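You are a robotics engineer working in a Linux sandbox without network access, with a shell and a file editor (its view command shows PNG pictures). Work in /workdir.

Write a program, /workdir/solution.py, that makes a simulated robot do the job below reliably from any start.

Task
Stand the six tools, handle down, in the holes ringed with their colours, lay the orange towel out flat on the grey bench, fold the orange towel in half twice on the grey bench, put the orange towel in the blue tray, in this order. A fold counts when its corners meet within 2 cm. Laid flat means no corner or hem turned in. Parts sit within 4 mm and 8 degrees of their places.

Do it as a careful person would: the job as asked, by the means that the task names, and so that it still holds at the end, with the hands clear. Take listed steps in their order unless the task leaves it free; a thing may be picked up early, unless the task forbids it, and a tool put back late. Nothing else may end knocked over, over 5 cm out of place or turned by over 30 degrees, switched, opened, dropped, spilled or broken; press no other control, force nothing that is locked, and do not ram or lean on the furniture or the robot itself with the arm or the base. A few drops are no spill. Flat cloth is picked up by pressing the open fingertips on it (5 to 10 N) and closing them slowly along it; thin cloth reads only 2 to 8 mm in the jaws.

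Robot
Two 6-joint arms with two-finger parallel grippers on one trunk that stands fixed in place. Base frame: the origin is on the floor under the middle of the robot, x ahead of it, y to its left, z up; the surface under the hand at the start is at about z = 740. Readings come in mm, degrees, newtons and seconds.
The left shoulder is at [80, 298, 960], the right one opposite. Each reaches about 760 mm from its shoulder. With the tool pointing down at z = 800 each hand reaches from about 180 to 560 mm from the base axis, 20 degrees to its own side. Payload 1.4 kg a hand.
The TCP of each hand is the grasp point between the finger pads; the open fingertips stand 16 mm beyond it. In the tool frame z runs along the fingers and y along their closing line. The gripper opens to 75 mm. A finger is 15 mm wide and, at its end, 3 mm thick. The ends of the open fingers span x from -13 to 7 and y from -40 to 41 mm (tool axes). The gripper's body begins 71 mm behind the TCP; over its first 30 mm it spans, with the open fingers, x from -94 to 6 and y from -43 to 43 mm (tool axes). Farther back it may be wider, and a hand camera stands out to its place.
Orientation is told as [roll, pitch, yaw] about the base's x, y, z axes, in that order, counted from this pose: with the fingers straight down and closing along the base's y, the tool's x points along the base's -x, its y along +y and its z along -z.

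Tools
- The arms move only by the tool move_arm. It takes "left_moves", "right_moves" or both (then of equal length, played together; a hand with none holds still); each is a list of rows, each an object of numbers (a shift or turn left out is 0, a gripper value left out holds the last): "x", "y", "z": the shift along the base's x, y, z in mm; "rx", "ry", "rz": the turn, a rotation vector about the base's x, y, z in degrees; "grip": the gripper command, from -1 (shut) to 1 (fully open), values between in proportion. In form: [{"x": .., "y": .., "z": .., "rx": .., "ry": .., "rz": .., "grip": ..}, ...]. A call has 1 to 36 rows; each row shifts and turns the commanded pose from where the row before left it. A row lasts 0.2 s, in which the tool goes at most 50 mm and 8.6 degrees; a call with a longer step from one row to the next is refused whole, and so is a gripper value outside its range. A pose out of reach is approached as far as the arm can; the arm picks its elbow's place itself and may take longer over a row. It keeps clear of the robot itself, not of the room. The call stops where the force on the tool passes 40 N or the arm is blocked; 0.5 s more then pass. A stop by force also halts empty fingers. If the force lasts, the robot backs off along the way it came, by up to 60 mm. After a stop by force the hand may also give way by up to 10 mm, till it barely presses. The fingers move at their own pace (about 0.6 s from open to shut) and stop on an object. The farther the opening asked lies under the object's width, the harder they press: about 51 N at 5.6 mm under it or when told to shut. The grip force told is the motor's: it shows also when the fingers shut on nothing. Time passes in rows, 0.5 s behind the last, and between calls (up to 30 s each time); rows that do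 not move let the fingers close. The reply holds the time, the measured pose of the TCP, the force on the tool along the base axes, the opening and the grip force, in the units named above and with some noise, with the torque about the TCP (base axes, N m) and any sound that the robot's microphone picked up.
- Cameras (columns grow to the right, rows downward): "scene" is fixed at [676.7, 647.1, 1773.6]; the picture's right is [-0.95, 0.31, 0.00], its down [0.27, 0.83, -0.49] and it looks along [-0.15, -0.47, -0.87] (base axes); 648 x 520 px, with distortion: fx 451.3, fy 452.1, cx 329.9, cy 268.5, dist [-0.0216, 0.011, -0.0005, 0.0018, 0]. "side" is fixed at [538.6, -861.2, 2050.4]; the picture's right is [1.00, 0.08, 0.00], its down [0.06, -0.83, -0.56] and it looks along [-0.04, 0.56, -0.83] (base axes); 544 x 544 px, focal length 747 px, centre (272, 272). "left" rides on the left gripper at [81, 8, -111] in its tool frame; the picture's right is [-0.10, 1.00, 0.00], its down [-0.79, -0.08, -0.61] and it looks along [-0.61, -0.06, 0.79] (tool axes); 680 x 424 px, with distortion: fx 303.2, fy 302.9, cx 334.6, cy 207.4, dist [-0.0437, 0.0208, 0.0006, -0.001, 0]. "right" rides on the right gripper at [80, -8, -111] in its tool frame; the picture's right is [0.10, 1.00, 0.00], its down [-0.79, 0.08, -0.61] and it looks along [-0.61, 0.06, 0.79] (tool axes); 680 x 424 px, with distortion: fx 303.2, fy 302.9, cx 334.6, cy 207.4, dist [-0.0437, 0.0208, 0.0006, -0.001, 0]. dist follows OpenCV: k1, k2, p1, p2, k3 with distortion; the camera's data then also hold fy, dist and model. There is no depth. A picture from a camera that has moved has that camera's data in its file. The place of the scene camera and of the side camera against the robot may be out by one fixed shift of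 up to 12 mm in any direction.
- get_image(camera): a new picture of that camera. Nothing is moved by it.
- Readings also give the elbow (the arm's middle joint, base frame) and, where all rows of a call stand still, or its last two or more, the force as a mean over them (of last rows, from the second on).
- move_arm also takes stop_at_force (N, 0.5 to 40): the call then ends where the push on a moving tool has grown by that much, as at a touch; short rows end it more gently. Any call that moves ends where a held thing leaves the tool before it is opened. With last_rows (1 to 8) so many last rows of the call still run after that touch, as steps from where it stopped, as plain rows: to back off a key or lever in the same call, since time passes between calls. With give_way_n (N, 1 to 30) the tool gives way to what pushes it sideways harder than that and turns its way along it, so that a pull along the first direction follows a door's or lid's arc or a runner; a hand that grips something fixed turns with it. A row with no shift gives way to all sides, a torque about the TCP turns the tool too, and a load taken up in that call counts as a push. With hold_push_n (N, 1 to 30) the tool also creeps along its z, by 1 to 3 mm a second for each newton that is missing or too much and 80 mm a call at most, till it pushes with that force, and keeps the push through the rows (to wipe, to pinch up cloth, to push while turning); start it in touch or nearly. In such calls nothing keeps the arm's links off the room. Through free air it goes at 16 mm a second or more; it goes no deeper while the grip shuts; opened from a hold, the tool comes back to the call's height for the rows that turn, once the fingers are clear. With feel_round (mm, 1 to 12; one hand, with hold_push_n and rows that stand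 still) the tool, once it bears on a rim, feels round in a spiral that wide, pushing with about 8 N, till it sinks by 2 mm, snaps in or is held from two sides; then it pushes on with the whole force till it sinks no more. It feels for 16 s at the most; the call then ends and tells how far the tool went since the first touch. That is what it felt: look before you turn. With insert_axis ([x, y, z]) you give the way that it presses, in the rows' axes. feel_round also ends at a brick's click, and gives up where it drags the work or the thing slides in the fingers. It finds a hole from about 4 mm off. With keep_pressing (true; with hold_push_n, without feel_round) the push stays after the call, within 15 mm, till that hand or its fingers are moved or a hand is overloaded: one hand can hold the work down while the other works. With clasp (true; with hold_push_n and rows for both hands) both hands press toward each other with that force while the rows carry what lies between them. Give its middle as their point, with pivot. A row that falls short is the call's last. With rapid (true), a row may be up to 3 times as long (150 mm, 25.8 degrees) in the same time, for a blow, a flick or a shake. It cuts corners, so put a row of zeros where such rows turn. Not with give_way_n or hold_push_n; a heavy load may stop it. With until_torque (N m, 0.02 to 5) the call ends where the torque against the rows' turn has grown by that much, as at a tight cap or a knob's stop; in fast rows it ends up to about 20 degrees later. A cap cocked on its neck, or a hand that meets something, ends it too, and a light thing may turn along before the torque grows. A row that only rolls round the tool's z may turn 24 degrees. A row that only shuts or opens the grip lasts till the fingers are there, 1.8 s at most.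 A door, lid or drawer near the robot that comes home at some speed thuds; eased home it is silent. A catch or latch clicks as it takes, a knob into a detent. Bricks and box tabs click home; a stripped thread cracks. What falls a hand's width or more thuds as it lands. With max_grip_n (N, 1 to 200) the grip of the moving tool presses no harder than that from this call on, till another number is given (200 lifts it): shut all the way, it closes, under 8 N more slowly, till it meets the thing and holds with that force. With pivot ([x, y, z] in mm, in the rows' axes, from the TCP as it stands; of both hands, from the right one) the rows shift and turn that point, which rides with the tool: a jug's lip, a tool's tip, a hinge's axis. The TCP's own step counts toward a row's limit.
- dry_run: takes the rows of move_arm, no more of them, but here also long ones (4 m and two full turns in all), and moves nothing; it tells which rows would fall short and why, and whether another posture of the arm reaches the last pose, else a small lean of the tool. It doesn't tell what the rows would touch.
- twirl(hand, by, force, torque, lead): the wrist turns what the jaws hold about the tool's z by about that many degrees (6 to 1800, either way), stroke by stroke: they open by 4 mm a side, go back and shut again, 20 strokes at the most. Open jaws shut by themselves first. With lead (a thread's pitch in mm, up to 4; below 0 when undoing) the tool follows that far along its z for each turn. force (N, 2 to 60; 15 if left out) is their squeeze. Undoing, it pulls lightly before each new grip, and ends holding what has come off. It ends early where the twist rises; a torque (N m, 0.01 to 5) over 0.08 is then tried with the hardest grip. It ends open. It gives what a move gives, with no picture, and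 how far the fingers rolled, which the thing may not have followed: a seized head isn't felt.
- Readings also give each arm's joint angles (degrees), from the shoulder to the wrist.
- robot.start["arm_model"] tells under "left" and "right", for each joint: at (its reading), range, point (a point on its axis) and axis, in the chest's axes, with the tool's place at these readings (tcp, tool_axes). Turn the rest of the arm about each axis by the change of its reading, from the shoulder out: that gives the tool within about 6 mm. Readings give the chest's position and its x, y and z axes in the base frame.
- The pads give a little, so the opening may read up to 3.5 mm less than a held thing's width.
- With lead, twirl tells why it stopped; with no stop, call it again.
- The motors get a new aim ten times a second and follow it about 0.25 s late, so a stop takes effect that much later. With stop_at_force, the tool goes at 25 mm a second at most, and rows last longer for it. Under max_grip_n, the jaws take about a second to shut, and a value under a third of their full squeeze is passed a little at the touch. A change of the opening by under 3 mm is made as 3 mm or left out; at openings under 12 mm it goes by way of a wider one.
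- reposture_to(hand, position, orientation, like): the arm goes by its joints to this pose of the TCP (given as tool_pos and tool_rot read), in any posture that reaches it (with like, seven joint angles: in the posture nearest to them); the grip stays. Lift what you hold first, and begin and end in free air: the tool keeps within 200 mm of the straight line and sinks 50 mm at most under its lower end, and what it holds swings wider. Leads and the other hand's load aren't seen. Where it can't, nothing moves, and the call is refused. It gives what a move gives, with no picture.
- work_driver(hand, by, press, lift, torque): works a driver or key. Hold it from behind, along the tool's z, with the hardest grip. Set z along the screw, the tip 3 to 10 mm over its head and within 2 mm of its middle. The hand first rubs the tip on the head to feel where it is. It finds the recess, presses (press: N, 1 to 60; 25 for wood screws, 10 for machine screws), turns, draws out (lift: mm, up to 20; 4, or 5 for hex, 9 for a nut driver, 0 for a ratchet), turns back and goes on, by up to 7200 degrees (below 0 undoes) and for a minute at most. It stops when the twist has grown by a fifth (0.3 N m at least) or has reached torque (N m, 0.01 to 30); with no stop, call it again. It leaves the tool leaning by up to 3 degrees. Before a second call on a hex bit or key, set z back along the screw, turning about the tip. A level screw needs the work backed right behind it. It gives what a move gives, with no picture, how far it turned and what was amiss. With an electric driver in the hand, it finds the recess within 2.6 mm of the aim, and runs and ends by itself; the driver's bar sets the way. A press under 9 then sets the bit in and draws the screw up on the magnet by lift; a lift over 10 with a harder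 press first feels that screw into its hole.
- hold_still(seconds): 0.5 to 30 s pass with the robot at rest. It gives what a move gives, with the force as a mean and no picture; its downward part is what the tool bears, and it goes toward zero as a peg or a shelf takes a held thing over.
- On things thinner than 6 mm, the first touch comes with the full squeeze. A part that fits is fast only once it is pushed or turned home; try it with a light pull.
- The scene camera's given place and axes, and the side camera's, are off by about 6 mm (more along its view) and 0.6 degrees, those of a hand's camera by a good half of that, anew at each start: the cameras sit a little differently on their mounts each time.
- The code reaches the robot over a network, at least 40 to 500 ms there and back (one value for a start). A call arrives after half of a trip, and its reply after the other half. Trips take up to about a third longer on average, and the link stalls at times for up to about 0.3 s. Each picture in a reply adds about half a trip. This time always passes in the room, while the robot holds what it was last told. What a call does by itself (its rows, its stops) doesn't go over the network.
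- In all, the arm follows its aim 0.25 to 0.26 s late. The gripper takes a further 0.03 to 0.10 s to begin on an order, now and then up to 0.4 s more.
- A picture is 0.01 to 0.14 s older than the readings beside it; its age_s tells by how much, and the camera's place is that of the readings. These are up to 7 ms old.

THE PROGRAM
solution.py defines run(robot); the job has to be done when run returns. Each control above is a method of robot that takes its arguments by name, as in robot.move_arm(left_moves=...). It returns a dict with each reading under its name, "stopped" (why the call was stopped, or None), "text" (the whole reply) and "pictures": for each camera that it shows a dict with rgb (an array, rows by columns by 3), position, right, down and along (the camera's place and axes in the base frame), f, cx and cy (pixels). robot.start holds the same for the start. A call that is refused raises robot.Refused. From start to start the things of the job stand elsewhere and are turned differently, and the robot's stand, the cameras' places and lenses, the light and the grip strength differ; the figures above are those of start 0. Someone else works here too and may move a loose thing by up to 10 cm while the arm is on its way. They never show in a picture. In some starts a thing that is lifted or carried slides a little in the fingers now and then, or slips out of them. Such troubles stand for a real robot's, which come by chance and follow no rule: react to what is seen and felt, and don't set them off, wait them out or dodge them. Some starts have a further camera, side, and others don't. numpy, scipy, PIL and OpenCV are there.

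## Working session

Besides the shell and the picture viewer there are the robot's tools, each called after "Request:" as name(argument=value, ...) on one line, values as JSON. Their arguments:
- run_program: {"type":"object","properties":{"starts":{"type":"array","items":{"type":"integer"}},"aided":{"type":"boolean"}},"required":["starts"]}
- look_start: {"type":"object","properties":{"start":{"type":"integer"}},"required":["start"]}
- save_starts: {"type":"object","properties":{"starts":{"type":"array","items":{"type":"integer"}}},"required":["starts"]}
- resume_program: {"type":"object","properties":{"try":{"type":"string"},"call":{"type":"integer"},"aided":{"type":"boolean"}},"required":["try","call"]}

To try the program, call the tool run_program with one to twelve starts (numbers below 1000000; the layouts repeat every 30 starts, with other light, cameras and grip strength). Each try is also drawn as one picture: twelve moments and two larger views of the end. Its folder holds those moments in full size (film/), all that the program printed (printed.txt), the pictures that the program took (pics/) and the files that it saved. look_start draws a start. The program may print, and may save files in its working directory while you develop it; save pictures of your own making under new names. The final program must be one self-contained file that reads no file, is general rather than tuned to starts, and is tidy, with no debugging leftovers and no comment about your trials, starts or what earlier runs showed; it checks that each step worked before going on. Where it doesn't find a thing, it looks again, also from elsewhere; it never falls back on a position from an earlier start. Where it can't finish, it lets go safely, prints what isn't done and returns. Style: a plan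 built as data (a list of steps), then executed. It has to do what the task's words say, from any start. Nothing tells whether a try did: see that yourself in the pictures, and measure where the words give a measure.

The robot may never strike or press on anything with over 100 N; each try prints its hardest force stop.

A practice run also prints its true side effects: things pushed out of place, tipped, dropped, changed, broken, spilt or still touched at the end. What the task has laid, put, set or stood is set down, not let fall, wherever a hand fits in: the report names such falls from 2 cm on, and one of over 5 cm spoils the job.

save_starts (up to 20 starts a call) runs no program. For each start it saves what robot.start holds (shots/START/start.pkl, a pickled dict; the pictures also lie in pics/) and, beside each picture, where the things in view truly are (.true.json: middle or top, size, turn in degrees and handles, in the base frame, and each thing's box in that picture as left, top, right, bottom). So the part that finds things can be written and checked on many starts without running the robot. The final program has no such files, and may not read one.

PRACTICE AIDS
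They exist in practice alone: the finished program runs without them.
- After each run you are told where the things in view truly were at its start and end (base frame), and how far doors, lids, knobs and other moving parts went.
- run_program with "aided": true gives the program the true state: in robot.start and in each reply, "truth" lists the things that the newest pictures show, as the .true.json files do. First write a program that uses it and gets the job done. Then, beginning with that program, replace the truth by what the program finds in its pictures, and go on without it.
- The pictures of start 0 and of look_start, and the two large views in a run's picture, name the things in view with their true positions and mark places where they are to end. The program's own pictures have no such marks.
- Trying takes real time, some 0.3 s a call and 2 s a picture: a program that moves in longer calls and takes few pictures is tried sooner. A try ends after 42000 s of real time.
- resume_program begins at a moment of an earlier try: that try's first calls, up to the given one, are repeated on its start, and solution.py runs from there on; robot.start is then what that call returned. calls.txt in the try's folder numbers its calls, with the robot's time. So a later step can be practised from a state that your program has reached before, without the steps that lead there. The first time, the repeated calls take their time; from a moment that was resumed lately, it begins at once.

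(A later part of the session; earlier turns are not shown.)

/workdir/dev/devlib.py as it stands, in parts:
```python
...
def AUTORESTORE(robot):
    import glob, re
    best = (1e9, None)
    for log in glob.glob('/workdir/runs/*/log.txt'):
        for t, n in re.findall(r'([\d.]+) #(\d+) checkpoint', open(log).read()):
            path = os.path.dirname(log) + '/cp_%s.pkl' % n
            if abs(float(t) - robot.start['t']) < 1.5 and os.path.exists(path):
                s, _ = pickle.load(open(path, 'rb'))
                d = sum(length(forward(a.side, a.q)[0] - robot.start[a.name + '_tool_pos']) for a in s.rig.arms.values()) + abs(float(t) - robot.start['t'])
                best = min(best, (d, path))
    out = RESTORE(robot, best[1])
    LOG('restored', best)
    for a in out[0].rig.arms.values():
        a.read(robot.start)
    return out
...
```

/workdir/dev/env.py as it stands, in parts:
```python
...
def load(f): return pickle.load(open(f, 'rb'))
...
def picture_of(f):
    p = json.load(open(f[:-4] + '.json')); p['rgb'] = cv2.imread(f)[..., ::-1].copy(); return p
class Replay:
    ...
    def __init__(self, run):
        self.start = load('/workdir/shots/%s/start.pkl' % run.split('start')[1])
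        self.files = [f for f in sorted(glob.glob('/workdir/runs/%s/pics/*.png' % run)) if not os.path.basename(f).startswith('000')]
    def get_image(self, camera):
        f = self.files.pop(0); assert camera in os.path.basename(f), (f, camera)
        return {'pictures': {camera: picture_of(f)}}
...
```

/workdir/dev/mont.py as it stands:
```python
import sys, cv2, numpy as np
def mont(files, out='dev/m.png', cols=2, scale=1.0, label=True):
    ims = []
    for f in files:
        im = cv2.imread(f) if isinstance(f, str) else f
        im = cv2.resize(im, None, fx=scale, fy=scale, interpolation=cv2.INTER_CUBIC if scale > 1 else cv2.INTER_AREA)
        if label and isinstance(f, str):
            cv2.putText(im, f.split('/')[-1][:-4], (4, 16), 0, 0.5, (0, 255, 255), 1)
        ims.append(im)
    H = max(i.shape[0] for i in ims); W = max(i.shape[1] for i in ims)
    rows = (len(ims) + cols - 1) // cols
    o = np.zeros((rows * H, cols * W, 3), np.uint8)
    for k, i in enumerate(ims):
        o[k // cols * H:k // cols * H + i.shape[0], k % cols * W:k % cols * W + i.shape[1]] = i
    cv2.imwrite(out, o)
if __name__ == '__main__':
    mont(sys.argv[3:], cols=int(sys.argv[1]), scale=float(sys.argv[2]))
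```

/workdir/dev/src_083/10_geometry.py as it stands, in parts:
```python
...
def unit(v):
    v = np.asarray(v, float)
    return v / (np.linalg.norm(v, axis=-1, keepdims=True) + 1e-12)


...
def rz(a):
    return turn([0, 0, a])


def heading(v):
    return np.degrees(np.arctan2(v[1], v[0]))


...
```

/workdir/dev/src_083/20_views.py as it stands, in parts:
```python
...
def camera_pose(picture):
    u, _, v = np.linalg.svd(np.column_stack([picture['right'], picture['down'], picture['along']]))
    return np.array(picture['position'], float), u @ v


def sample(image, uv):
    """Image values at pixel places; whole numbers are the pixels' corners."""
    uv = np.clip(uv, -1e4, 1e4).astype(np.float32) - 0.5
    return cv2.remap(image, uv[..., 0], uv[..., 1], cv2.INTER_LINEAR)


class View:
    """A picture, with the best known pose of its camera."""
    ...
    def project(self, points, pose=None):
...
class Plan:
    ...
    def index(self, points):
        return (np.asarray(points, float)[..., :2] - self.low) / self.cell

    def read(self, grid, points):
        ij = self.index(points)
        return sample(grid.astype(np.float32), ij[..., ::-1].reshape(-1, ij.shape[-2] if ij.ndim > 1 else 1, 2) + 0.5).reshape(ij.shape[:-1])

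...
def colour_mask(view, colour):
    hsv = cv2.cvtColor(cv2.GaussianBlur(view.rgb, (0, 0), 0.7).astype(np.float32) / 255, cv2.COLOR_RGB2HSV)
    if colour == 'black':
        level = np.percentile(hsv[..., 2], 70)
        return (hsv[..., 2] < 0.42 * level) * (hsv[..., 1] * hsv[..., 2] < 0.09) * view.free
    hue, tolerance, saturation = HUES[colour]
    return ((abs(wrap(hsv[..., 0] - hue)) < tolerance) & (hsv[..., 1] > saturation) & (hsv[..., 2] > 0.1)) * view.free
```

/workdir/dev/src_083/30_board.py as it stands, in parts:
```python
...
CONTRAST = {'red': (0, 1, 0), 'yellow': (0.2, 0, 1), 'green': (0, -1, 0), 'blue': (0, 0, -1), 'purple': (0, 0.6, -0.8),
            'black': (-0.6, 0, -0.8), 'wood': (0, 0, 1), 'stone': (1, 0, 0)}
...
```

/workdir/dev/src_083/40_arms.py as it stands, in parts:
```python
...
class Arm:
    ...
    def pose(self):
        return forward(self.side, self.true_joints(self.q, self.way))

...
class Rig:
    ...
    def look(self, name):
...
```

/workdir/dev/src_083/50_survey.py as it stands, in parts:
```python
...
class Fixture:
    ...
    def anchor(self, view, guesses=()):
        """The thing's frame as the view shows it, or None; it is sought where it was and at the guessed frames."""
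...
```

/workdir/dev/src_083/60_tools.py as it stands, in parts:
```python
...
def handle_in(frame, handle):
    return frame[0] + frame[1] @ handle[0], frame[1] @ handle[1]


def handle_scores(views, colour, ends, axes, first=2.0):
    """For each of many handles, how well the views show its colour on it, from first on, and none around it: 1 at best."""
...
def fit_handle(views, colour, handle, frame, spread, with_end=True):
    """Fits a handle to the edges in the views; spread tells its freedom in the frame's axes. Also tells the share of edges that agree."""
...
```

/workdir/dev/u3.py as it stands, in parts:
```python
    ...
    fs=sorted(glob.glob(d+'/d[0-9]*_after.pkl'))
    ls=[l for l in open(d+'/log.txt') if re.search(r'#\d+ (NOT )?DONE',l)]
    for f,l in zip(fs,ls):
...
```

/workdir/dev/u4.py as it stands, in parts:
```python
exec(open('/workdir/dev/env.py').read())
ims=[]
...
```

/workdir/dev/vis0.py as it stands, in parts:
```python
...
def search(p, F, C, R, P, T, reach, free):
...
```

View /workdir/dev/m.png

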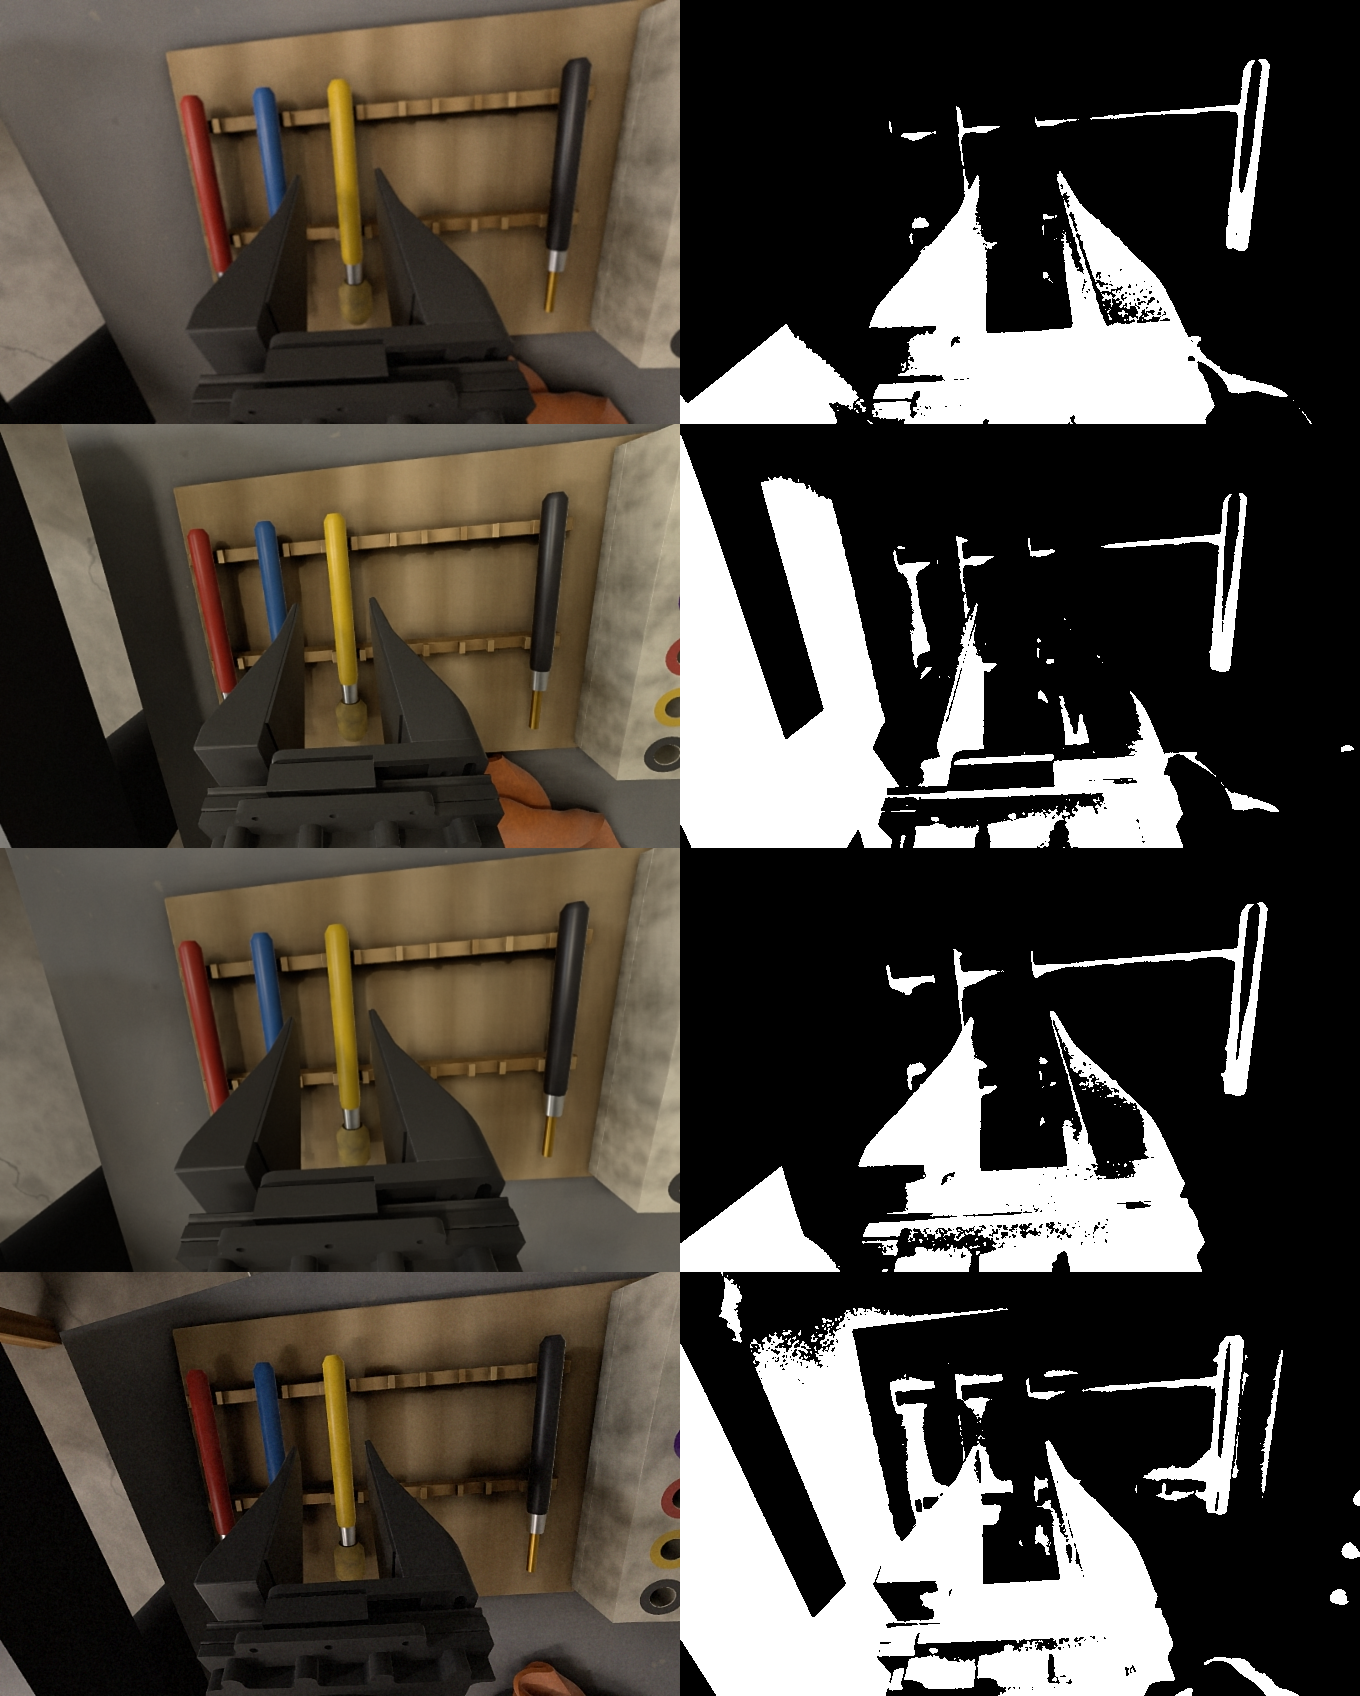

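```bash
cd /workdir; sed -n 105,114p runs/083_start121/calls.txt | cut -c1-150; ls runs/083_start121/pics | grep png | sed -n 30,90p | tr '\n' ' '; cat > /tmp/b.py <<'EOF'
exec(open('/workdir/dev/env.py').read())
import re
ims=[]
for s in (121,132,124,123):
    d=f'/workdir/runs/083_start{s}'
    log=open(d+'/log.txt').read()
    c=int(re.search(r'#(\d+)   lying', log[log.index('STEP stand the black'):]).group(1))
    calls=open(d+'/calls.txt').read().splitlines()
    n=sum('get_image' in l for l in calls[:c+1] if int(re.match(r'\s*(\d+)',l).group(1))<=c) if 0 else None
    fs=[f for f in sorted(glob.glob(d+'/pics/*.png')) if not os.path.basename(f).startswith('000')]
    k=[l for l in calls if 'get_image' in l and int(re.search(r'(\d+)',l).group(1))<=c]
    f=fs[len(k)-1]
    print(f)
    p=picture_of(f); v=View('left',p,camera_pose(p))
    m=colour_mask(v,'black')
    im=p['rgb'][...,::-1].copy()
    ims.append(im); ims.append(np.dstack([m*255]*3).astype(np.uint8))
mont(ims,'/workdir/dev/m.png',2,1.0)
EOF
python3 /tmp/b.py
```

```text
105 188.1 s move_arm
106 190.6 s move_arm
107 190.8 s get_image
108 196.0 s move_arm
109 197.9 s move_arm
110 198.1 s get_image
111 200.8 s move_arm
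112 206.3 s move_arm
113 206.5 s get_image
114 206.8 s get_image
084_right.png 085_left.png 092_right.png 093_left.png 100_right.png 104_left.png 117_right.png 118_left.png 121_right.png 122_left.png 129_right.png 133_left.png 136_scene.png 137_side.png 139_left.png 141_right.png 145_left.png 147_left.png 150_left.png 152_left.png 154_left.png 157_left.png 159_left.png 161_left.png 163_left.png 166_left.png 169_scene.png 170_side.png 172_left.png 174_left.png 177_right.png 180_left.png 182_left.png 185_left.png 187_left.png 189_left.png 191_left.png 193_left.png 196_left.png 199_scene.png 200_side.png 202_left.png 204_left.png 206_right.png 210_left.png 212_left.png 214_left.png 217_left.png 219_left.png 221_left.png 223_left.png 225_left.png 229_scene.png 230_side.png 232_left.png 234_left.png 236_right.png 240_left.png 242_left.png 244_left.png 246_left.png /workdir/runs/083_start121/pics/133_left.png
/workdir/runs/083_start132/pics/135_left.png
/workdir/runs/083_start124/pics/139_left.png
/workdir/runs/083_start123/pics/134_left.png
```

View /workdir/dev/m.png

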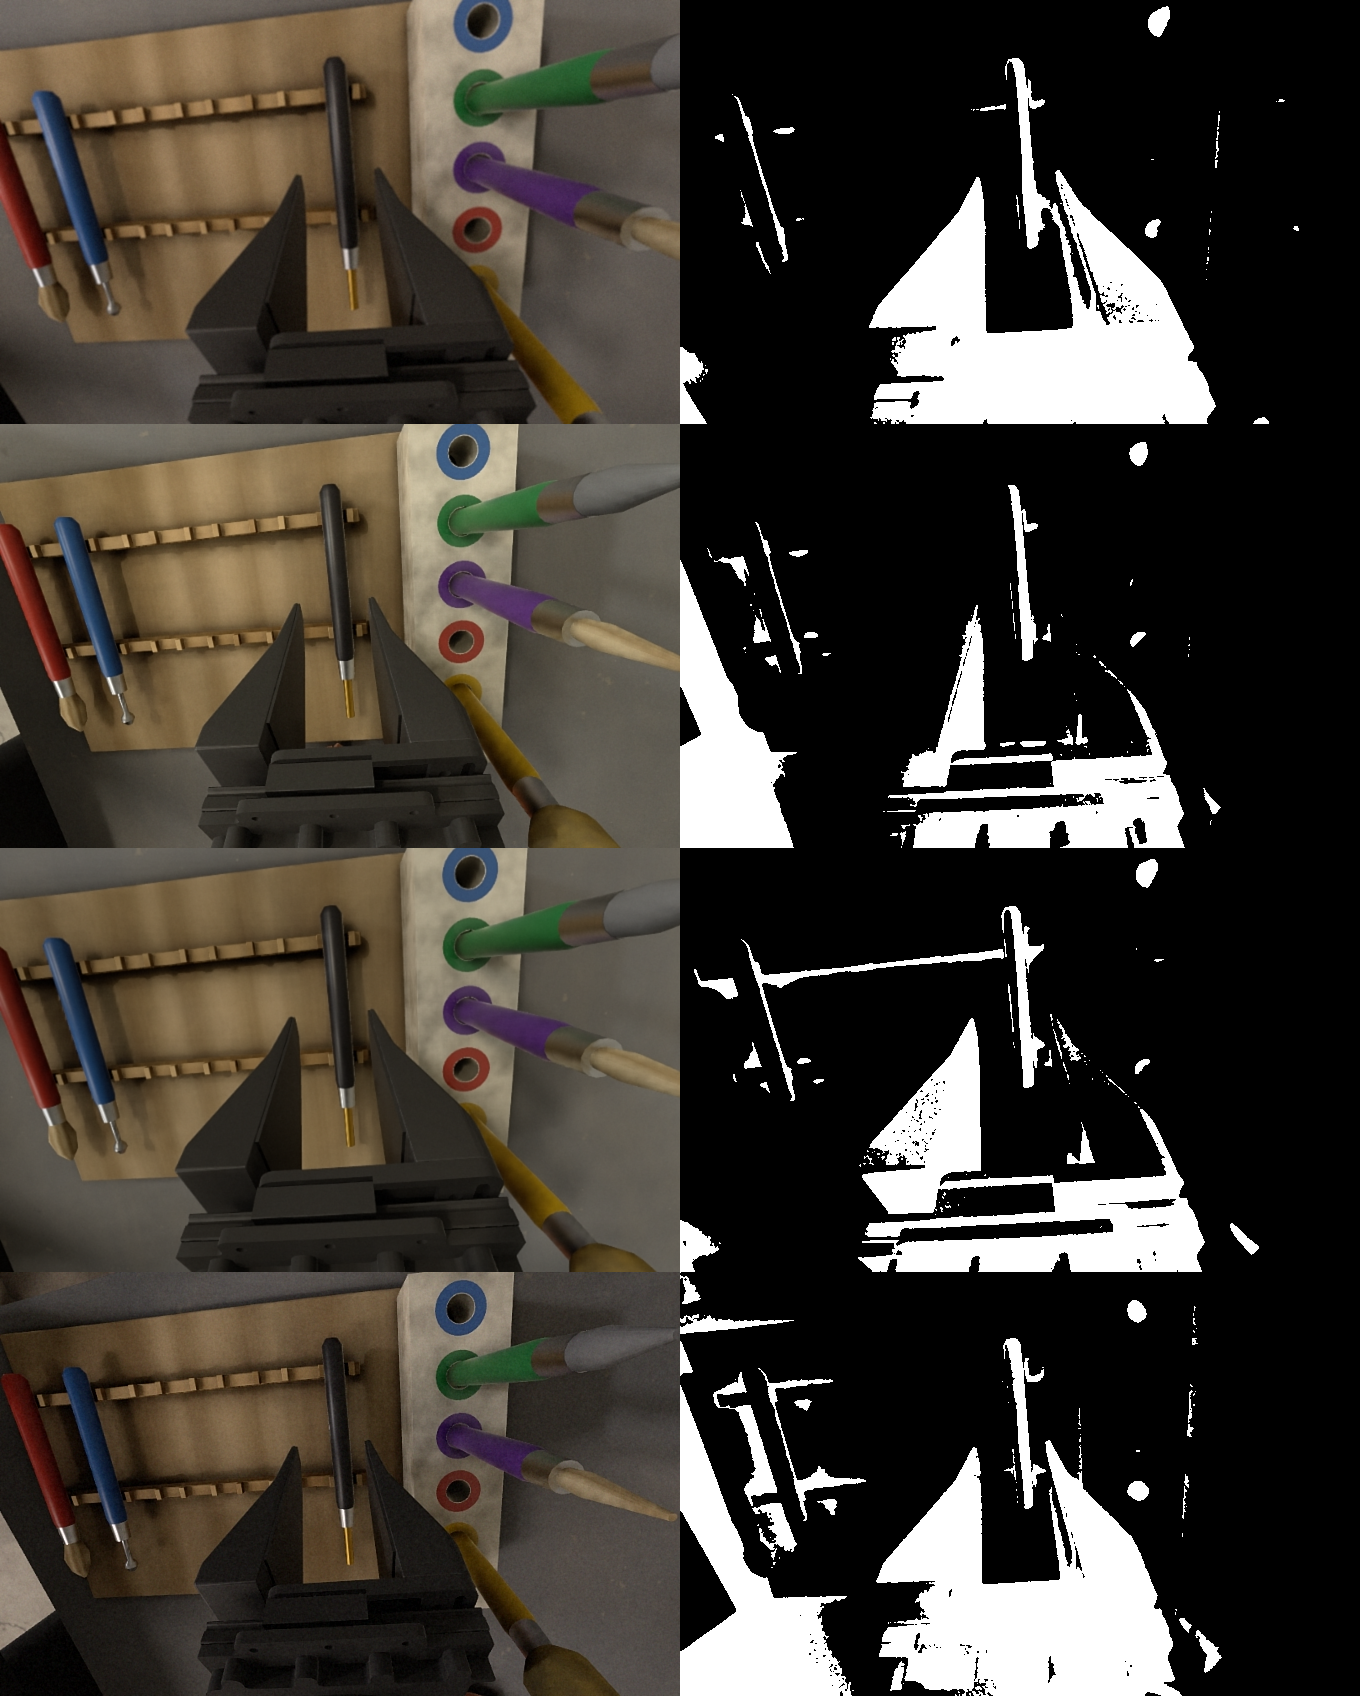

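```bash
cd /workdir; for s in 123 125 128 138 132 133; do echo == $s; sed -n '/STEP stand the black/,/STEP stand the blue/p' runs/083_start$s/log.txt | cut -c1-170 | head -42; done
```

```text
== 123
 186.6 #108 STEP stand the black tool in its hole
 186.6 #108   grasp 3.58 4.69 34.19 0 68 10
 193.5 #111    anchor Board left 76 0.75 [-0.9  0.5 -0.9]
 193.5 #111   lying [-0.   0.4 -0. ] [ -7.3 -56.8   0.1] 0.83 0.4
 197.2 #113   settled 0.9 [-0.5 -0.2 -0.7]
 207.8 #118    anchor Stand right 79 0.69 [ 0.3 -0.2 -0.1]
 207.8 #118    anchor Stand left 5 1.0 None
 207.8 #118   measured 0.67 0.92 [62.8 -0.4 34. ] [-52.9  -0.1 -22. ] over hole [-0.7  0.7 21.4] [-0.4 -0.5 57.3] True
 212.9 #123    anchor Stand right 75 0.66 [-0.   0.5 -0.2]
 212.9 #123    anchor Stand left 48 0.83 [-0.7  2.3  1.2]
 212.9 #123   measured 0.63 0.84 [61.4 -0.3 31.2] [-53.1  -0.2 -21.5] over hole [-1.6 -2.7  8. ] [-0.2 -0.5 57.3] False
 216.6 #127    anchor Stand right 73 0.64 [ 0.1 -0.3  0. ]
 216.6 #127    anchor Stand left 49 0.88 [-0.9  2.8  1.1]
 216.6 #127   measured 0.67 0.75 [62.1 -0.3 31.3] [-53.1  -0.1 -21.6] over hole [-0.   0.3  7.5] [-0.5 -0.4 57.3] False
 219.7 #128   down 8 [-1.1 -0.1 -7.8] [ 0.1 -1.1  2.1]
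 222.7 #130   down 31.0 [ -0.3   0.4 -30.5] [ 0.5 -1.3  2.2]
 226.8 #133    anchor Stand right 70 0.61 [-0.2  0.2  0.1]
 226.8 #133   STANDS black 0.94 [(1, 760.0)]
 226.8 #133 checkpoint stand the black tool in its hole
 226.8 #133 STEP stand the blue tool in its hole
== 125
 188.1 #113 STEP stand the black tool in its hole
 188.1 #113   grasp 3.58 5.17 27.62 0 68 10
 194.9 #116    anchor Board left 76 0.74 [-1.   0.2 -1.3]
 194.9 #116   lying [0.9 0.4 0.2] [ -3.3 -57.2  -0.1] 0.78 0.41
 203.5 #122   settled 0.99 [ 0.9 -0.3  0.2]
 213.7 #127    anchor Stand right 76 0.67 [ 0.7 -0.  -0.2]
 213.7 #127    anchor Stand left 0 0.0 None
 213.7 #127   measured 0.66 0.71 [58.1 -0.3 36. ] [-52.8   0.  -22.3] over hole [-0.3  0.6 22.4] [-0.3 -0.9 57.3] True
 218.9 #132    anchor Stand right 74 0.65 [-0.1  0.2 -0.2]
 218.9 #132    anchor Stand left 15 0.71 None
 218.9 #132   measured 0.7 0.77 [57.4 -0.3 36.6] [-52.5   0.1 -22.9] over hole [0.  0.  5.5] [-0.9 -0.6 57.3] True
 218.9 #134    anchor Stand right 71 0.62 [ 0.   0.2 -0.1]
 218.9 #134    anchor Stand left 15 0.71 None
 218.9 #134   measured 0.69 0.74 [57.5 -0.3 36.6] [-52.5   0.1 -22.9] over hole [-0.  -0.2  5.6] [-0.9 -0.6 57.3] True
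 218.9 #136    anchor Stand right 69 0.61 [-0.  -0.2  0. ]
 218.9 #136    anchor Stand left 15 0.71 None
 218.9 #136   measured 0.69 0.74 [57.4 -0.3 36.7] [-52.5   0.1 -23. ] over hole [0.1 0.  5.6] [-0.8 -0.6 57.3] True
 218.9 #138    anchor Stand right 67 0.59 [ 0.2  0.4 -0.1]
 218.9 #138    anchor Stand left 15 0.71 None
 218.9 #138   measured 0.7 0.74 [57.4 -0.3 36.6] [-52.5   0.1 -23. ] over hole [-0.3 -0.3  5.7] [-0.9 -0.6 57.3] True
 218.9 #140    anchor Stand right 69 0.61 [-0.  -0.1 -0. ]
 218.9 #140    anchor Stand left 15 0.71 None
 218.9 #140   measured 0.7 0.78 [57.7 -0.3 36.7] [-52.5   0.1 -22.9] over hole [-0.3 -0.2  5.6] [-0.9 -0.6 57.3] True
 218.9 #142    anchor Stand right 67 0.59 [ 0.  -0.2  0. ]
 218.9 #142    anchor Stand left 15 0.71 None
 218.9 #142   measured 0.69 0.74 [57.6 -0.3 36.7] [-52.5   0.  -23. ] over hole [-0.2  0.   5.7] [-0.8 -0.6 57.3] True
 227.3 #143   down 8 [  0.2   0.4 -10.7] [ 0.3 -0.7  1.6]
 230.4 #145   down 31.0 [  0.   -0.6 -33.6] [ 0.2 -0.8  2.1]
 234.6 #148    anchor Stand right 68 0.6 [-0.3  0.   0. ]
 234.6 #148   STANDS black 0.95 [(1, 760.0)]
 234.6 #148 checkpoint stand the black tool in its hole
 234.6 #148 STEP stand the blue tool in its hole
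== 128
 194.3 #112 STEP stand the black tool in its hole
 194.3 #112   grasp 3.9 2.92 28.95 0 68 7
 201.2 #115    anchor Board left 78 0.76 [-0.8  0.9 -0.8]
 201.2 #115   lying [ 1.2 -0.1  0.2] [-19.4 -53.9  -0. ] 0.7 0.42
 205.0 #117   settled 0.25 [ 0.2 -0.1 -0.1]
 216.1 #122    anchor Stand right 86 0.75 [-0.2  1.8 -0.3]
 216.1 #122    anchor Stand left 0 0.0 None
 216.1 #122   measured 0.67 0.71 [61.3 -0.2 30.1] [-53.    0.2 -21.8] over hole [-4.2 -2.5 22.2] [ 0.3  0.2 57.3] True
 222.7 #128    anchor Stand right 76 0.67 [ 0.2 -0.4  0.1]
 222.7 #128    anchor Stand left 42 0.79 [-1.4 -0.9  2.7]
 222.7 #128   measured 0.69 0.9 [62.8 -0.3 31.7] [-52.7   0.2 -22.4] over hole [-0.4  1.4  0.4] [-0.8 -0.6 57.3] False
 228.0 #133    anchor Stand right 80 0.7 [ 0.7 -0.  -0.2]
 228.0 #133    anchor Stand left 21 0.78 None
 228.0 #133   measured 0.67 0.85 [60.9 -0.3 31.7] [-52.6  -0.3 -22.8] over hole [-1.5 -1.  11.9] [-0.9 -0.3 57.3] True
 232.1 #137    anchor Stand right 76 0.67 [-0.3 -0.4  0.1]
 232.1 #137    anchor Stand left 36 0.78 [-2.   1.4  1.6]
 232.1 #137   measured 0.69 0.91 [63.2 -0.2 31.5] [-53.3  -0.2 -21.1] over hole [-0.6 -0.7  1.9] [ 1.7 -0.6 57.3] False
 235.2 #138   down 8 [-0.  -0.6 -9.5] [0.7 0.  2.1]
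 238.4 #140   down 31.0 [  0.    0.1 -33.6] [0.7 0.1 2. ]
 242.4 #143    anchor Stand right 78 0.68 [-0.1  0.2 -0. ]
 242.4 #143   STANDS black 0.99 [(0, 760.0)]
 242.4 #143 checkpoint stand the black tool in its hole
 242.4 #143 STEP stand the blue tool in its hole
== 138
 187.4 #120 STEP stand the black tool in its hole
 187.4 #120   grasp 4.66 4.15 31.68 0 56 4
 193.8 #123    anchor Board left 68 0.69 [-0.2  0.1 -1.9]
 193.8 #123   lying [-0.2  0.1 -0.3] [ -4.5 -57.1   0.1] 0.83 0.38
 201.8 #129   settled 1.23 [0.7 0.3 0.9]
 212.3 #134    anchor Stand right 74 0.65 [ 0.1 -0.1 -0.3]
 212.3 #134    anchor Stand left 39 0.89 [-1.5  3.4  3.6]
 212.3 #134   measured 0.53 0.61 [51.2 -0.1 22.8] [-53.5   0.  -20.5] over hole [-1.3 -1.6 21.2] [ 0.3 -0.5 57.3] False
 220.3 #142    anchor Stand right 68 0.6 [-0.4  0.2 -0. ]
 220.3 #142    anchor Stand left 62 0.75 [-1.9 -0.6  4.5]
 220.3 #142   measured 0.6 0.62 [50.9 -0.1 23.4] [-52.9   0.2 -22. ] over hole [0.6 2.9 4.5] [-1.4  0.2 57.3] False
 227.1 #149    anchor Stand right 72 0.63 [ 2.1  0.  -4.2]
 227.1 #149    anchor Stand left 61 0.73 [-1.6 -0.4  5.5]
 227.1 #149   measured 0.6 0.6 [52.6 -0.1 23.2] [-53.5   0.1 -20.6] over hole [-1.8  0.1  0.6] [ 1.7  0.6 57.3] False
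 229.5 #150   down 8 [-0.3 -0.1 -9.5] [-3.   0.9  1.7]
 232.4 #152   down 31.0 [ -1.3   0.4 -32.4] [ 0.3 -0.8  2. ]
 236.4 #155    anchor Stand right 69 0.61 [ 1.9  0.8 -5.8]
 236.4 #155   STANDS black 0.93 [(0, 760.0)]
 236.4 #155 checkpoint stand the black tool in its hole
 236.4 #155 STEP stand the blue tool in its hole
== 132
 175.4 #108 STEP stand the black tool in its hole
 175.4 #108   grasp 4.28 3.3 29.79 0 68 7
 181.8 #111    anchor Board left 84 0.79 [-0.8 -0.3 -1.9]
 181.8 #111   lying [0.8 0.3 0.1] [  1.6 -57.3  -0.1] 0.83 0.26
 181.8 #111 TROUBLE black it has moved 
 192.7 #117    anchor Stand left 109 0.92 [ 0.6 -1.   2.4]
 192.7 #117    anchor Board left 29 0.83 [ 0.7  3.7 -0.3]
 198.7 #119    anchor Stand right 82 0.72 [ 1.1  1.1 -2.4]
 198.7 #119   STANDS black -0.5 [(90, 762.0)]
 212.6 #124   candidate [568. 280. 747.] 88 0.69 [574.7 351.  732.5] [ -3.2 -53.7  19.8]
 212.6 #124   grasp -4.0
 212.6 #124   grasp -4.0
 212.6 #124 TROUBLE black the hand cannot get at it 
 222.9 #130    anchor Stand left 108 0.92 [-1.  -0.9  2.5]
 222.9 #130    anchor Board left 15 0.42 None
 227.1 #132    anchor Stand left 81 0.96 [ 1.9 -2.   1.7]
 227.1 #132    anchor Board left 69 0.92 [1.7 1.7 2.1]
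 233.0 #134    anchor Stand right 84 0.74 [-0.5  1.9 -4.3]
 233.0 #134   STANDS black -0.5 [(90, 762.0)]
 247.1 #139   candidate [568. 284. 747.] 88 0.7 [583.5 361.  710.5] [  0.8 -56.1  11.5]
 247.1 #139   grasp -4.0
 247.1 #139   grasp -4.0
 247.1 #139 TROUBLE black the hand cannot get at it 
 256.4 #145    anchor Stand left 107 0.92 [-1.3  0.2  2.1]
 256.4 #145    anchor Board left 17 0.49 None
 260.9 #147    anchor Stand left 80 0.95 [ 1.9 -2.   2.3]
 260.9 #147    anchor Board left 70 0.9 [0.1 0.1 0.2]
 266.8 #149    anchor Stand right 85 0.75 [-1.8  2.3 -4.5]
 266.8 #149   STANDS black -0.5 [(90, 762.0)]
 296.7 #162   candidate [ 320. -132.  747.] 8 0.32 [ 268.1 -147.   756.3] [ 52.9  -2.9 -21.8]
 296.7 #162 TROUBLE black it is nowhere to be seen 
 307.1 #168    anchor Stand left 107 0.92 [-0.6 -0.4  2.7]
 307.1 #168    anchor Board left 12 1.0 None
 311.4 #170    anchor Stand left 77 0.93 [ 2.3 -1.8  1.6]
 311.4 #170    anchor Board left 71 1.0 [-0.  -0.  -0.5]
 317.1 #172    anchor Stand right 86 0.75 [-0.7  1.6 -4. ]
 317.1 #172   STANDS black -0.5 [(90, 762.0)]
 330.3 #177   candidate [456. 288. 771.] 88 0.29 [452.5 345.4 768.2] [  2.  -57.3  -0.8]
 345.9 #185 TROUBLE black it is nowhere to be seen 
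 354.2 #191    anchor Stand left 109 0.92 [-1.3 -0.1  2.3]
 354.2 #191    anchor Board left 12 1.0 None
 358.4 #193    anchor Stand left 78 0.92 [ 1.9 -1.7  2.3]
== 133
 210.0 #123 STEP stand the black tool in its hole
 210.0 #123   grasp 4.48 4.12 32.39 0 68 7
 216.8 #126    anchor Board left 65 0.65 [-0.7 -0.2 -0.6]
 216.8 #126   lying [ 0.8 -0.1 -0.3] [-13.2 -55.8  -0.1] 0.74 0.32
 216.8 #126 TROUBLE black it has moved 
 229.0 #132    anchor Stand left 106 0.95 [-0.3  1.7  3.2]
 229.0 #132    anchor Board left 26 0.72 [ 1.9  1.8 -0.2]
 235.3 #134    anchor Stand right 88 0.77 [ 3.5 -4.  -3.2]
 235.3 #134   STANDS black -0.5 [(90, 762.0)]
 248.9 #139   candidate [496. 324. 771.] 80 0.42 [509.6 379.8 754.4] [-13.8 -55.6   2.4]
 259.0 #143   candidate [600. 256. 771.] 72 0.16 [596.7 232.  793.5] [ 23.   46.8 -23.8]
 284.6 #155   candidate [496. 324. 771.] 80 0.33 [508.3 376.9 759.5] [-14.4 -55.2   4.7]
 295.3 #159   candidate [496. 132. 747.] 136 0.68 [452.6 160.8 750.3] [ 44.9 -35.5  -1.6]
 295.3 #159   grasp -4.0
 295.3 #159   grasp -4.0
 295.3 #159 TROUBLE black the hand cannot get at it 
 306.1 #165    anchor Stand left 99 0.92 [-2.4 -0.9  3.4]
 306.1 #165    anchor Board left 17 0.47 None
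 310.6 #167    anchor Stand left 89 0.92 [ 1.2 -1.9  0.5]
 310.6 #167    anchor Board left 45 0.9 [ 2.1 -0.4  0.4]
 316.5 #169    anchor Stand right 87 0.76 [ 2.  -1.3 -4.1]
 316.5 #169   STANDS black -0.5 [(90, 762.0)]
 330.3 #174   candidate [496. 320. 771.] 80 0.38 [509.2 378.9 755.1] [-13.4 -55.7   0.8]
 356.5 #186   candidate [496. 132. 747.] 136 0.62 [547.5  80.5 753.6] [-42.2  38.6  -2.4]
 356.5 #186   grasp -4.0
 356.5 #186   grasp -4.0
 356.5 #186 TROUBLE black the hand cannot get at it 
 367.1 #192    anchor Stand left 96 0.91 [-3.3  3.9  3.6]
 367.1 #192    anchor Board left 19 0.53 None
 371.7 #194    anchor Stand left 91 0.94 [ 0.5 -2.4  0.6]
 371.7 #194    anchor Board left 45 0.9 [ 1.8 -0.3  0.2]
 377.8 #196    anchor Stand right 84 0.74 [ 2.7 -1.7 -4.3]
 377.8 #196   STANDS black -0.5 [(90, 762.0)]
 391.6 #201   candidate [496. 320. 771.] 80 0.4 [510.1 380.2 753.1] [-14.2 -55.4   3.3]
 417.4 #213   candidate [496. 320. 771.] 80 0.36 [504.1 372.7 768.9] [-13.3 -55.7   1.5]
 428.3 #217   candidate [496. 132. 747.] 136 0.69 [552.2  88.  752.4] [-47.9  31.4  -1.5]
 428.3 #217   grasp -4.0
 428.3 #217   grasp -4.0
 428.3 #217 TROUBLE black the hand cannot get at it 
 438.9 #223    anchor Stand left 96 0.9 [-3.3  3.6  3.9]
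 438.9 #223    anchor Board left 18 0.49 None
 443.4 #225    anchor Stand left 90 0.93 [ 0.9 -2.1  0.4]
```

```bash
cd /workdir; cat > /tmp/b.py <<'EOF'
exec(open('/workdir/dev/env.py').read())
import re
out={}
for s in (121,123,124,125,128,130,131,132,133,134,136,138):
    d=f'/workdir/runs/083_start{s}'
    log=open(d+'/log.txt').read()
    part=log[log.index('STEP stand the black'):]
    c=int(re.search(r'#(\d+)   lying', part).group(1))
    cp=int(re.findall(r'#(\d+) checkpoint', log[:log.index('STEP stand the black')])[-1])
    calls=open(d+'/calls.txt').read().splitlines()
    fs=[f for f in sorted(glob.glob(d+'/pics/*.png')) if not os.path.basename(f).startswith('000')]
    k=[l for l in calls if 'get_image' in l and int(re.search(r'(\d+)',l).group(1))<=c]
    scene,_=load(d+f'/cp_{cp}.pkl')
    class R:
        def get_image(self,camera): return {'pictures':{camera:picture_of(fs[len(k)-1])}}
    scene.rig.robot=R(); scene.rig.left.width=34
    view=scene.rig.look('left')
    board=scene.board
    handle=handle_in(board.anchor(view) or board.pose, board.lying['black'])
    out[s]=(view,handle)
    end,axis=handle; side=unit(np.cross(axis,end-view.pose[0]))
    hsv=cv2.cvtColor(cv2.GaussianBlur(view.rgb,(0,0),0.7).astype(np.float32)/255,cv2.COLOR_RGB2HSV)
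    level=np.percentile(hsv[...,2],70)
    pts=end+np.arange(30,60,3.)[:,None,None]*axis+np.arange(-12,12.1,1.5)[None,:,None]*side
    uv=view.project(pts)
    print(s,'level',round(level,2))
    print('  V/l',(sample(hsv[...,2],uv).mean(0)/level*100).round().astype(int))
    print('  S  ',(sample(hsv[...,1],uv).mean(0)*100).round().astype(int))
    print('  b  ',(sample(view.lab[...,2],uv).mean(0)).round().astype(int))
pickle.dump(out,open('/tmp/hover_black.pkl','wb'))
EOF
python3 /tmp/b.py
```

```text
   anchor Board left 68 0.7 [-0.1  1.5 -1.2]
121 level 0.43
  V/l [101 101  99  95  83  50  74  84  63  35  27  24  27  48  48  53  59]
  S   [48 48 48 48 41 25  8 11 15 21 25 30 42 43 55 55 52]
  b   [21 21 20 19 15  5  2  3  4  3  3  3  5 10 13 14 15]
   anchor Board left 76 0.75 [-1.   0.3 -1. ]
123 level 0.32
  V/l [112 111 105 101  89  58 101  59  39  31  25  23  30  71  74  79  82]
  S   [49 48 48 47 33 15  5  9 15 21 24 32 42 42 50 50 49]
  b   [18 17 17 16  9  2  0  1  2  2  2  2  3 11 13 14 14]
   anchor Board left 74 0.74 [-0.1  1.5 -2.3]
124 level 0.39
  V/l [103 103 100  97  84  43  59  74  62  35  28  24  26  49  45  51  59]
  S   [48 48 48 48 39 25  7 10 15 21 24 30 40 40 57 55 52]
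  b   [20 20 20 19 14  4  1  3  4  3  3  3  4  9 11 13 14]
   anchor Board left 77 0.75 [-1.3 -1.3 -1.4]
125 level 0.38
  V/l [108 107 102  98  86  46  75  63  41  32  28  24  28  66  67  69  72]
  S   [47 46 46 47 38 22  5  7 15 18 21 30 42 40 50 50 50]
  b   [20 19 19 18 13  3  1  1  2  2  3  3  4 11 14 15 15]
   anchor Board left 77 0.75 [-0.9  0.7 -0.9]
128 level 0.36
  V/l [101 100  99  95  81  44  65  90  66  34  25  21  24  43  43  49  56]
  S   [54 54 54 54 48 36 16 18 24 32 36 43 50 49 63 62 58]
  b   [20 20 20 19 15  5  3  5  6  4  3  2  3  9 10 12 13]
   anchor Board left 67 0.73 [-1.4  2.  -1. ]
130 level 0.39
  V/l [108 107 104 100  82  41  68  75  57  35  27  24  28  56  57  62  68]
  S   [43 43 43 43 34 15  3  3  8 11 14 20 30 36 47 46 44]
  b   [18 18 17 17 11  1 -1  1  2  1  1  2  3  9 12 13 13]
   anchor Board left 68 0.78 [-1.1  1.2 -1.7]
131 level 0.56
  V/l [106 105 101  97  81  50  86  90  64  38  30  27  32  53  49  56  63]
  S   [53 52 53 53 45 30 15 21 28 35 37 41 49 46 59 57 55]
  b   [29 28 28 27 19  7  6 10  9  7  7  7  9 14 17 19 20]
   anchor Board left 83 0.78 [-1.1 -1.2 -2.1]
132 level 0.44
  V/l [109 108 105 101  85  50  80  80  60  39  32  27  32  58  58  63  71]
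  S   [47 46 47 46 37 21  9 12 17 21 25 31 40 42 52 52 50]
  b   [23 22 22 22 15  4  3  5  5  4  4  4  6 12 15 16 17]
   anchor Board left 66 0.66 [-0.7  2.3 -0.6]
133 level 0.39
  V/l [105 103 101  95  81  70 114  86  48  35  27  23  33  66  74  78  82]
  S   [32 32 32 30 19  8 13 15 14 11  9  7 13 21 28 29 28]
  b   [15 14 14 13  7 -2 -6 -5 -3 -2  0  0  3  7 10 10 10]
   anchor Board left 81 0.78 [-0.2  0.3 -2.2]
134 level 0.44
  V/l [110 110 107 103  86  47  68  78  62  39  32  28  31  61  60  62  66]
  S   [49 48 48 48 43 30 13 15 19 24 27 34 44 42 54 54 53]
  b   [23 23 22 22 16  5  3  5  4  4  4  4  6 12 16 16 17]
   anchor Board left 73 0.76 [-1.   0.7 -0. ]
136 level 0.45
  V/l [101 101  99  96  82  43  51  65  56  35  27  24  25  49  51  54  58]
  S   [42 42 42 41 37 25  5  5  7 11 16 22 32 36 48 49 46]
  b   [20 20 19 19 15  5  1  2  2  2  2  3  4 10 13 14 14]
   anchor Board left 68 0.69 [-0.4 -0.9 -1.8]
138 level 0.32
  V/l [106 104 100  94  80  57  93  71  39  27  22  20  30  68  75  77  79]
  S   [55 55 55 55 45 28 12 16 27 33 39 46 53 49 56 56 55]
  b   [19 19 19 18 12  5  3  4  3  2  2  2  4 12 16 15 16]
```

```bash
cd /workdir; cat > /tmp/b2.py <<'EOF'
exec(open('/workdir/dev/env.py').read())
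old=colour_mask
def new(view, colour):
    if colour!='black': return old(view,colour)
    hsv = cv2.cvtColor(cv2.GaussianBlur(view.rgb, (0, 0), 0.7).astype(np.float32) / 255, cv2.COLOR_RGB2HSV)
    level = np.percentile(hsv[..., 2], 70)
    blackness = cv2.GaussianBlur(view.lab @ np.float32(CONTRAST['black']), (0, 0), 0.7)
    sheen = (cv2.morphologyEx(blackness, cv2.MORPH_TOPHAT, np.ones((31, 31))) > 9) & (hsv[..., 1] < 0.33)
    return ((hsv[..., 2] < 0.42 * level) & (hsv[..., 1] * hsv[..., 2] < 0.09) | sheen) * view.free
out=load('/tmp/hover_black.pkl'); ims=[]
for s,(view,h) in out.items():
    r=[]
    for f in (old,new):
        colour_mask=f
        seen,share=fit_handle([view],'black',h,rz(heading(h[1])),np.array([8,3,.5,.3,.3,2.]))
        r.append(handle_scores([view],'black',seen[0][None],seen[1][None])[0])
        r.append(handle_scores([view],'black',seen[0][None]-[43,0,0],seen[1][None])[0])
    print(s,np.round(r,2).tolist(),share)
    if s in (121,123,133,138): ims.append(np.dstack([new(view,'black')*255]*3).astype(np.uint8))
for s in (123,125,128,138):
    for f in sorted(glob.glob(f'/workdir/runs/083_start{s}/d*_held.pkl')):
        views,stand,held,colour,arm=load(f)
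        if colour=='black':
            for v in views: ims+= [v.rgb[...,::-1].copy(), np.dstack([new(v,'black')*255]*3).astype(np.uint8)]
            break
mont(ims,'/workdir/dev/m.png',4,0.6)
EOF
python3 /tmp/b2.py
```

```text
121 [0.3400000035762787, -0.5, 0.6000000238418579, -0.5] 0.6739130434782609
123 [0.4000000059604645, -0.5, 0.7400000095367432, -0.5] 0.8260869565217391
124 [0.2800000011920929, -0.47999998927116394, 0.7099999785423279, -0.47999998927116394] 0.6956521739130435
125 [0.41999998688697815, -0.5, 0.699999988079071, -0.5] 0.782608695652174
128 [0.41999998688697815, -0.5, 0.6100000143051147, -0.5] 0.6956521739130435
130 [0.28999999165534973, -0.49000000953674316, 0.7300000190734863, -0.49000000953674316] 0.7391304347826086
131 [0.3199999928474426, -0.4699999988079071, 0.6800000071525574, -0.4699999988079071] 0.6739130434782609
132 [0.25, -0.5, 0.8100000023841858, -0.5] 0.8478260869565217
133 [0.3199999928474426, -0.5, 0.7400000095367432, -0.46000000834465027] 0.7391304347826086
134 [0.28999999165534973, -0.5, 0.7900000214576721, -0.5] 0.717391304347826
136 [0.3400000035762787, -0.5, 0.6000000238418579, -0.5] 0.717391304347826
138 [0.3799999952316284, -0.5, 0.5600000023841858, -0.5] 0.8260869565217391
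```

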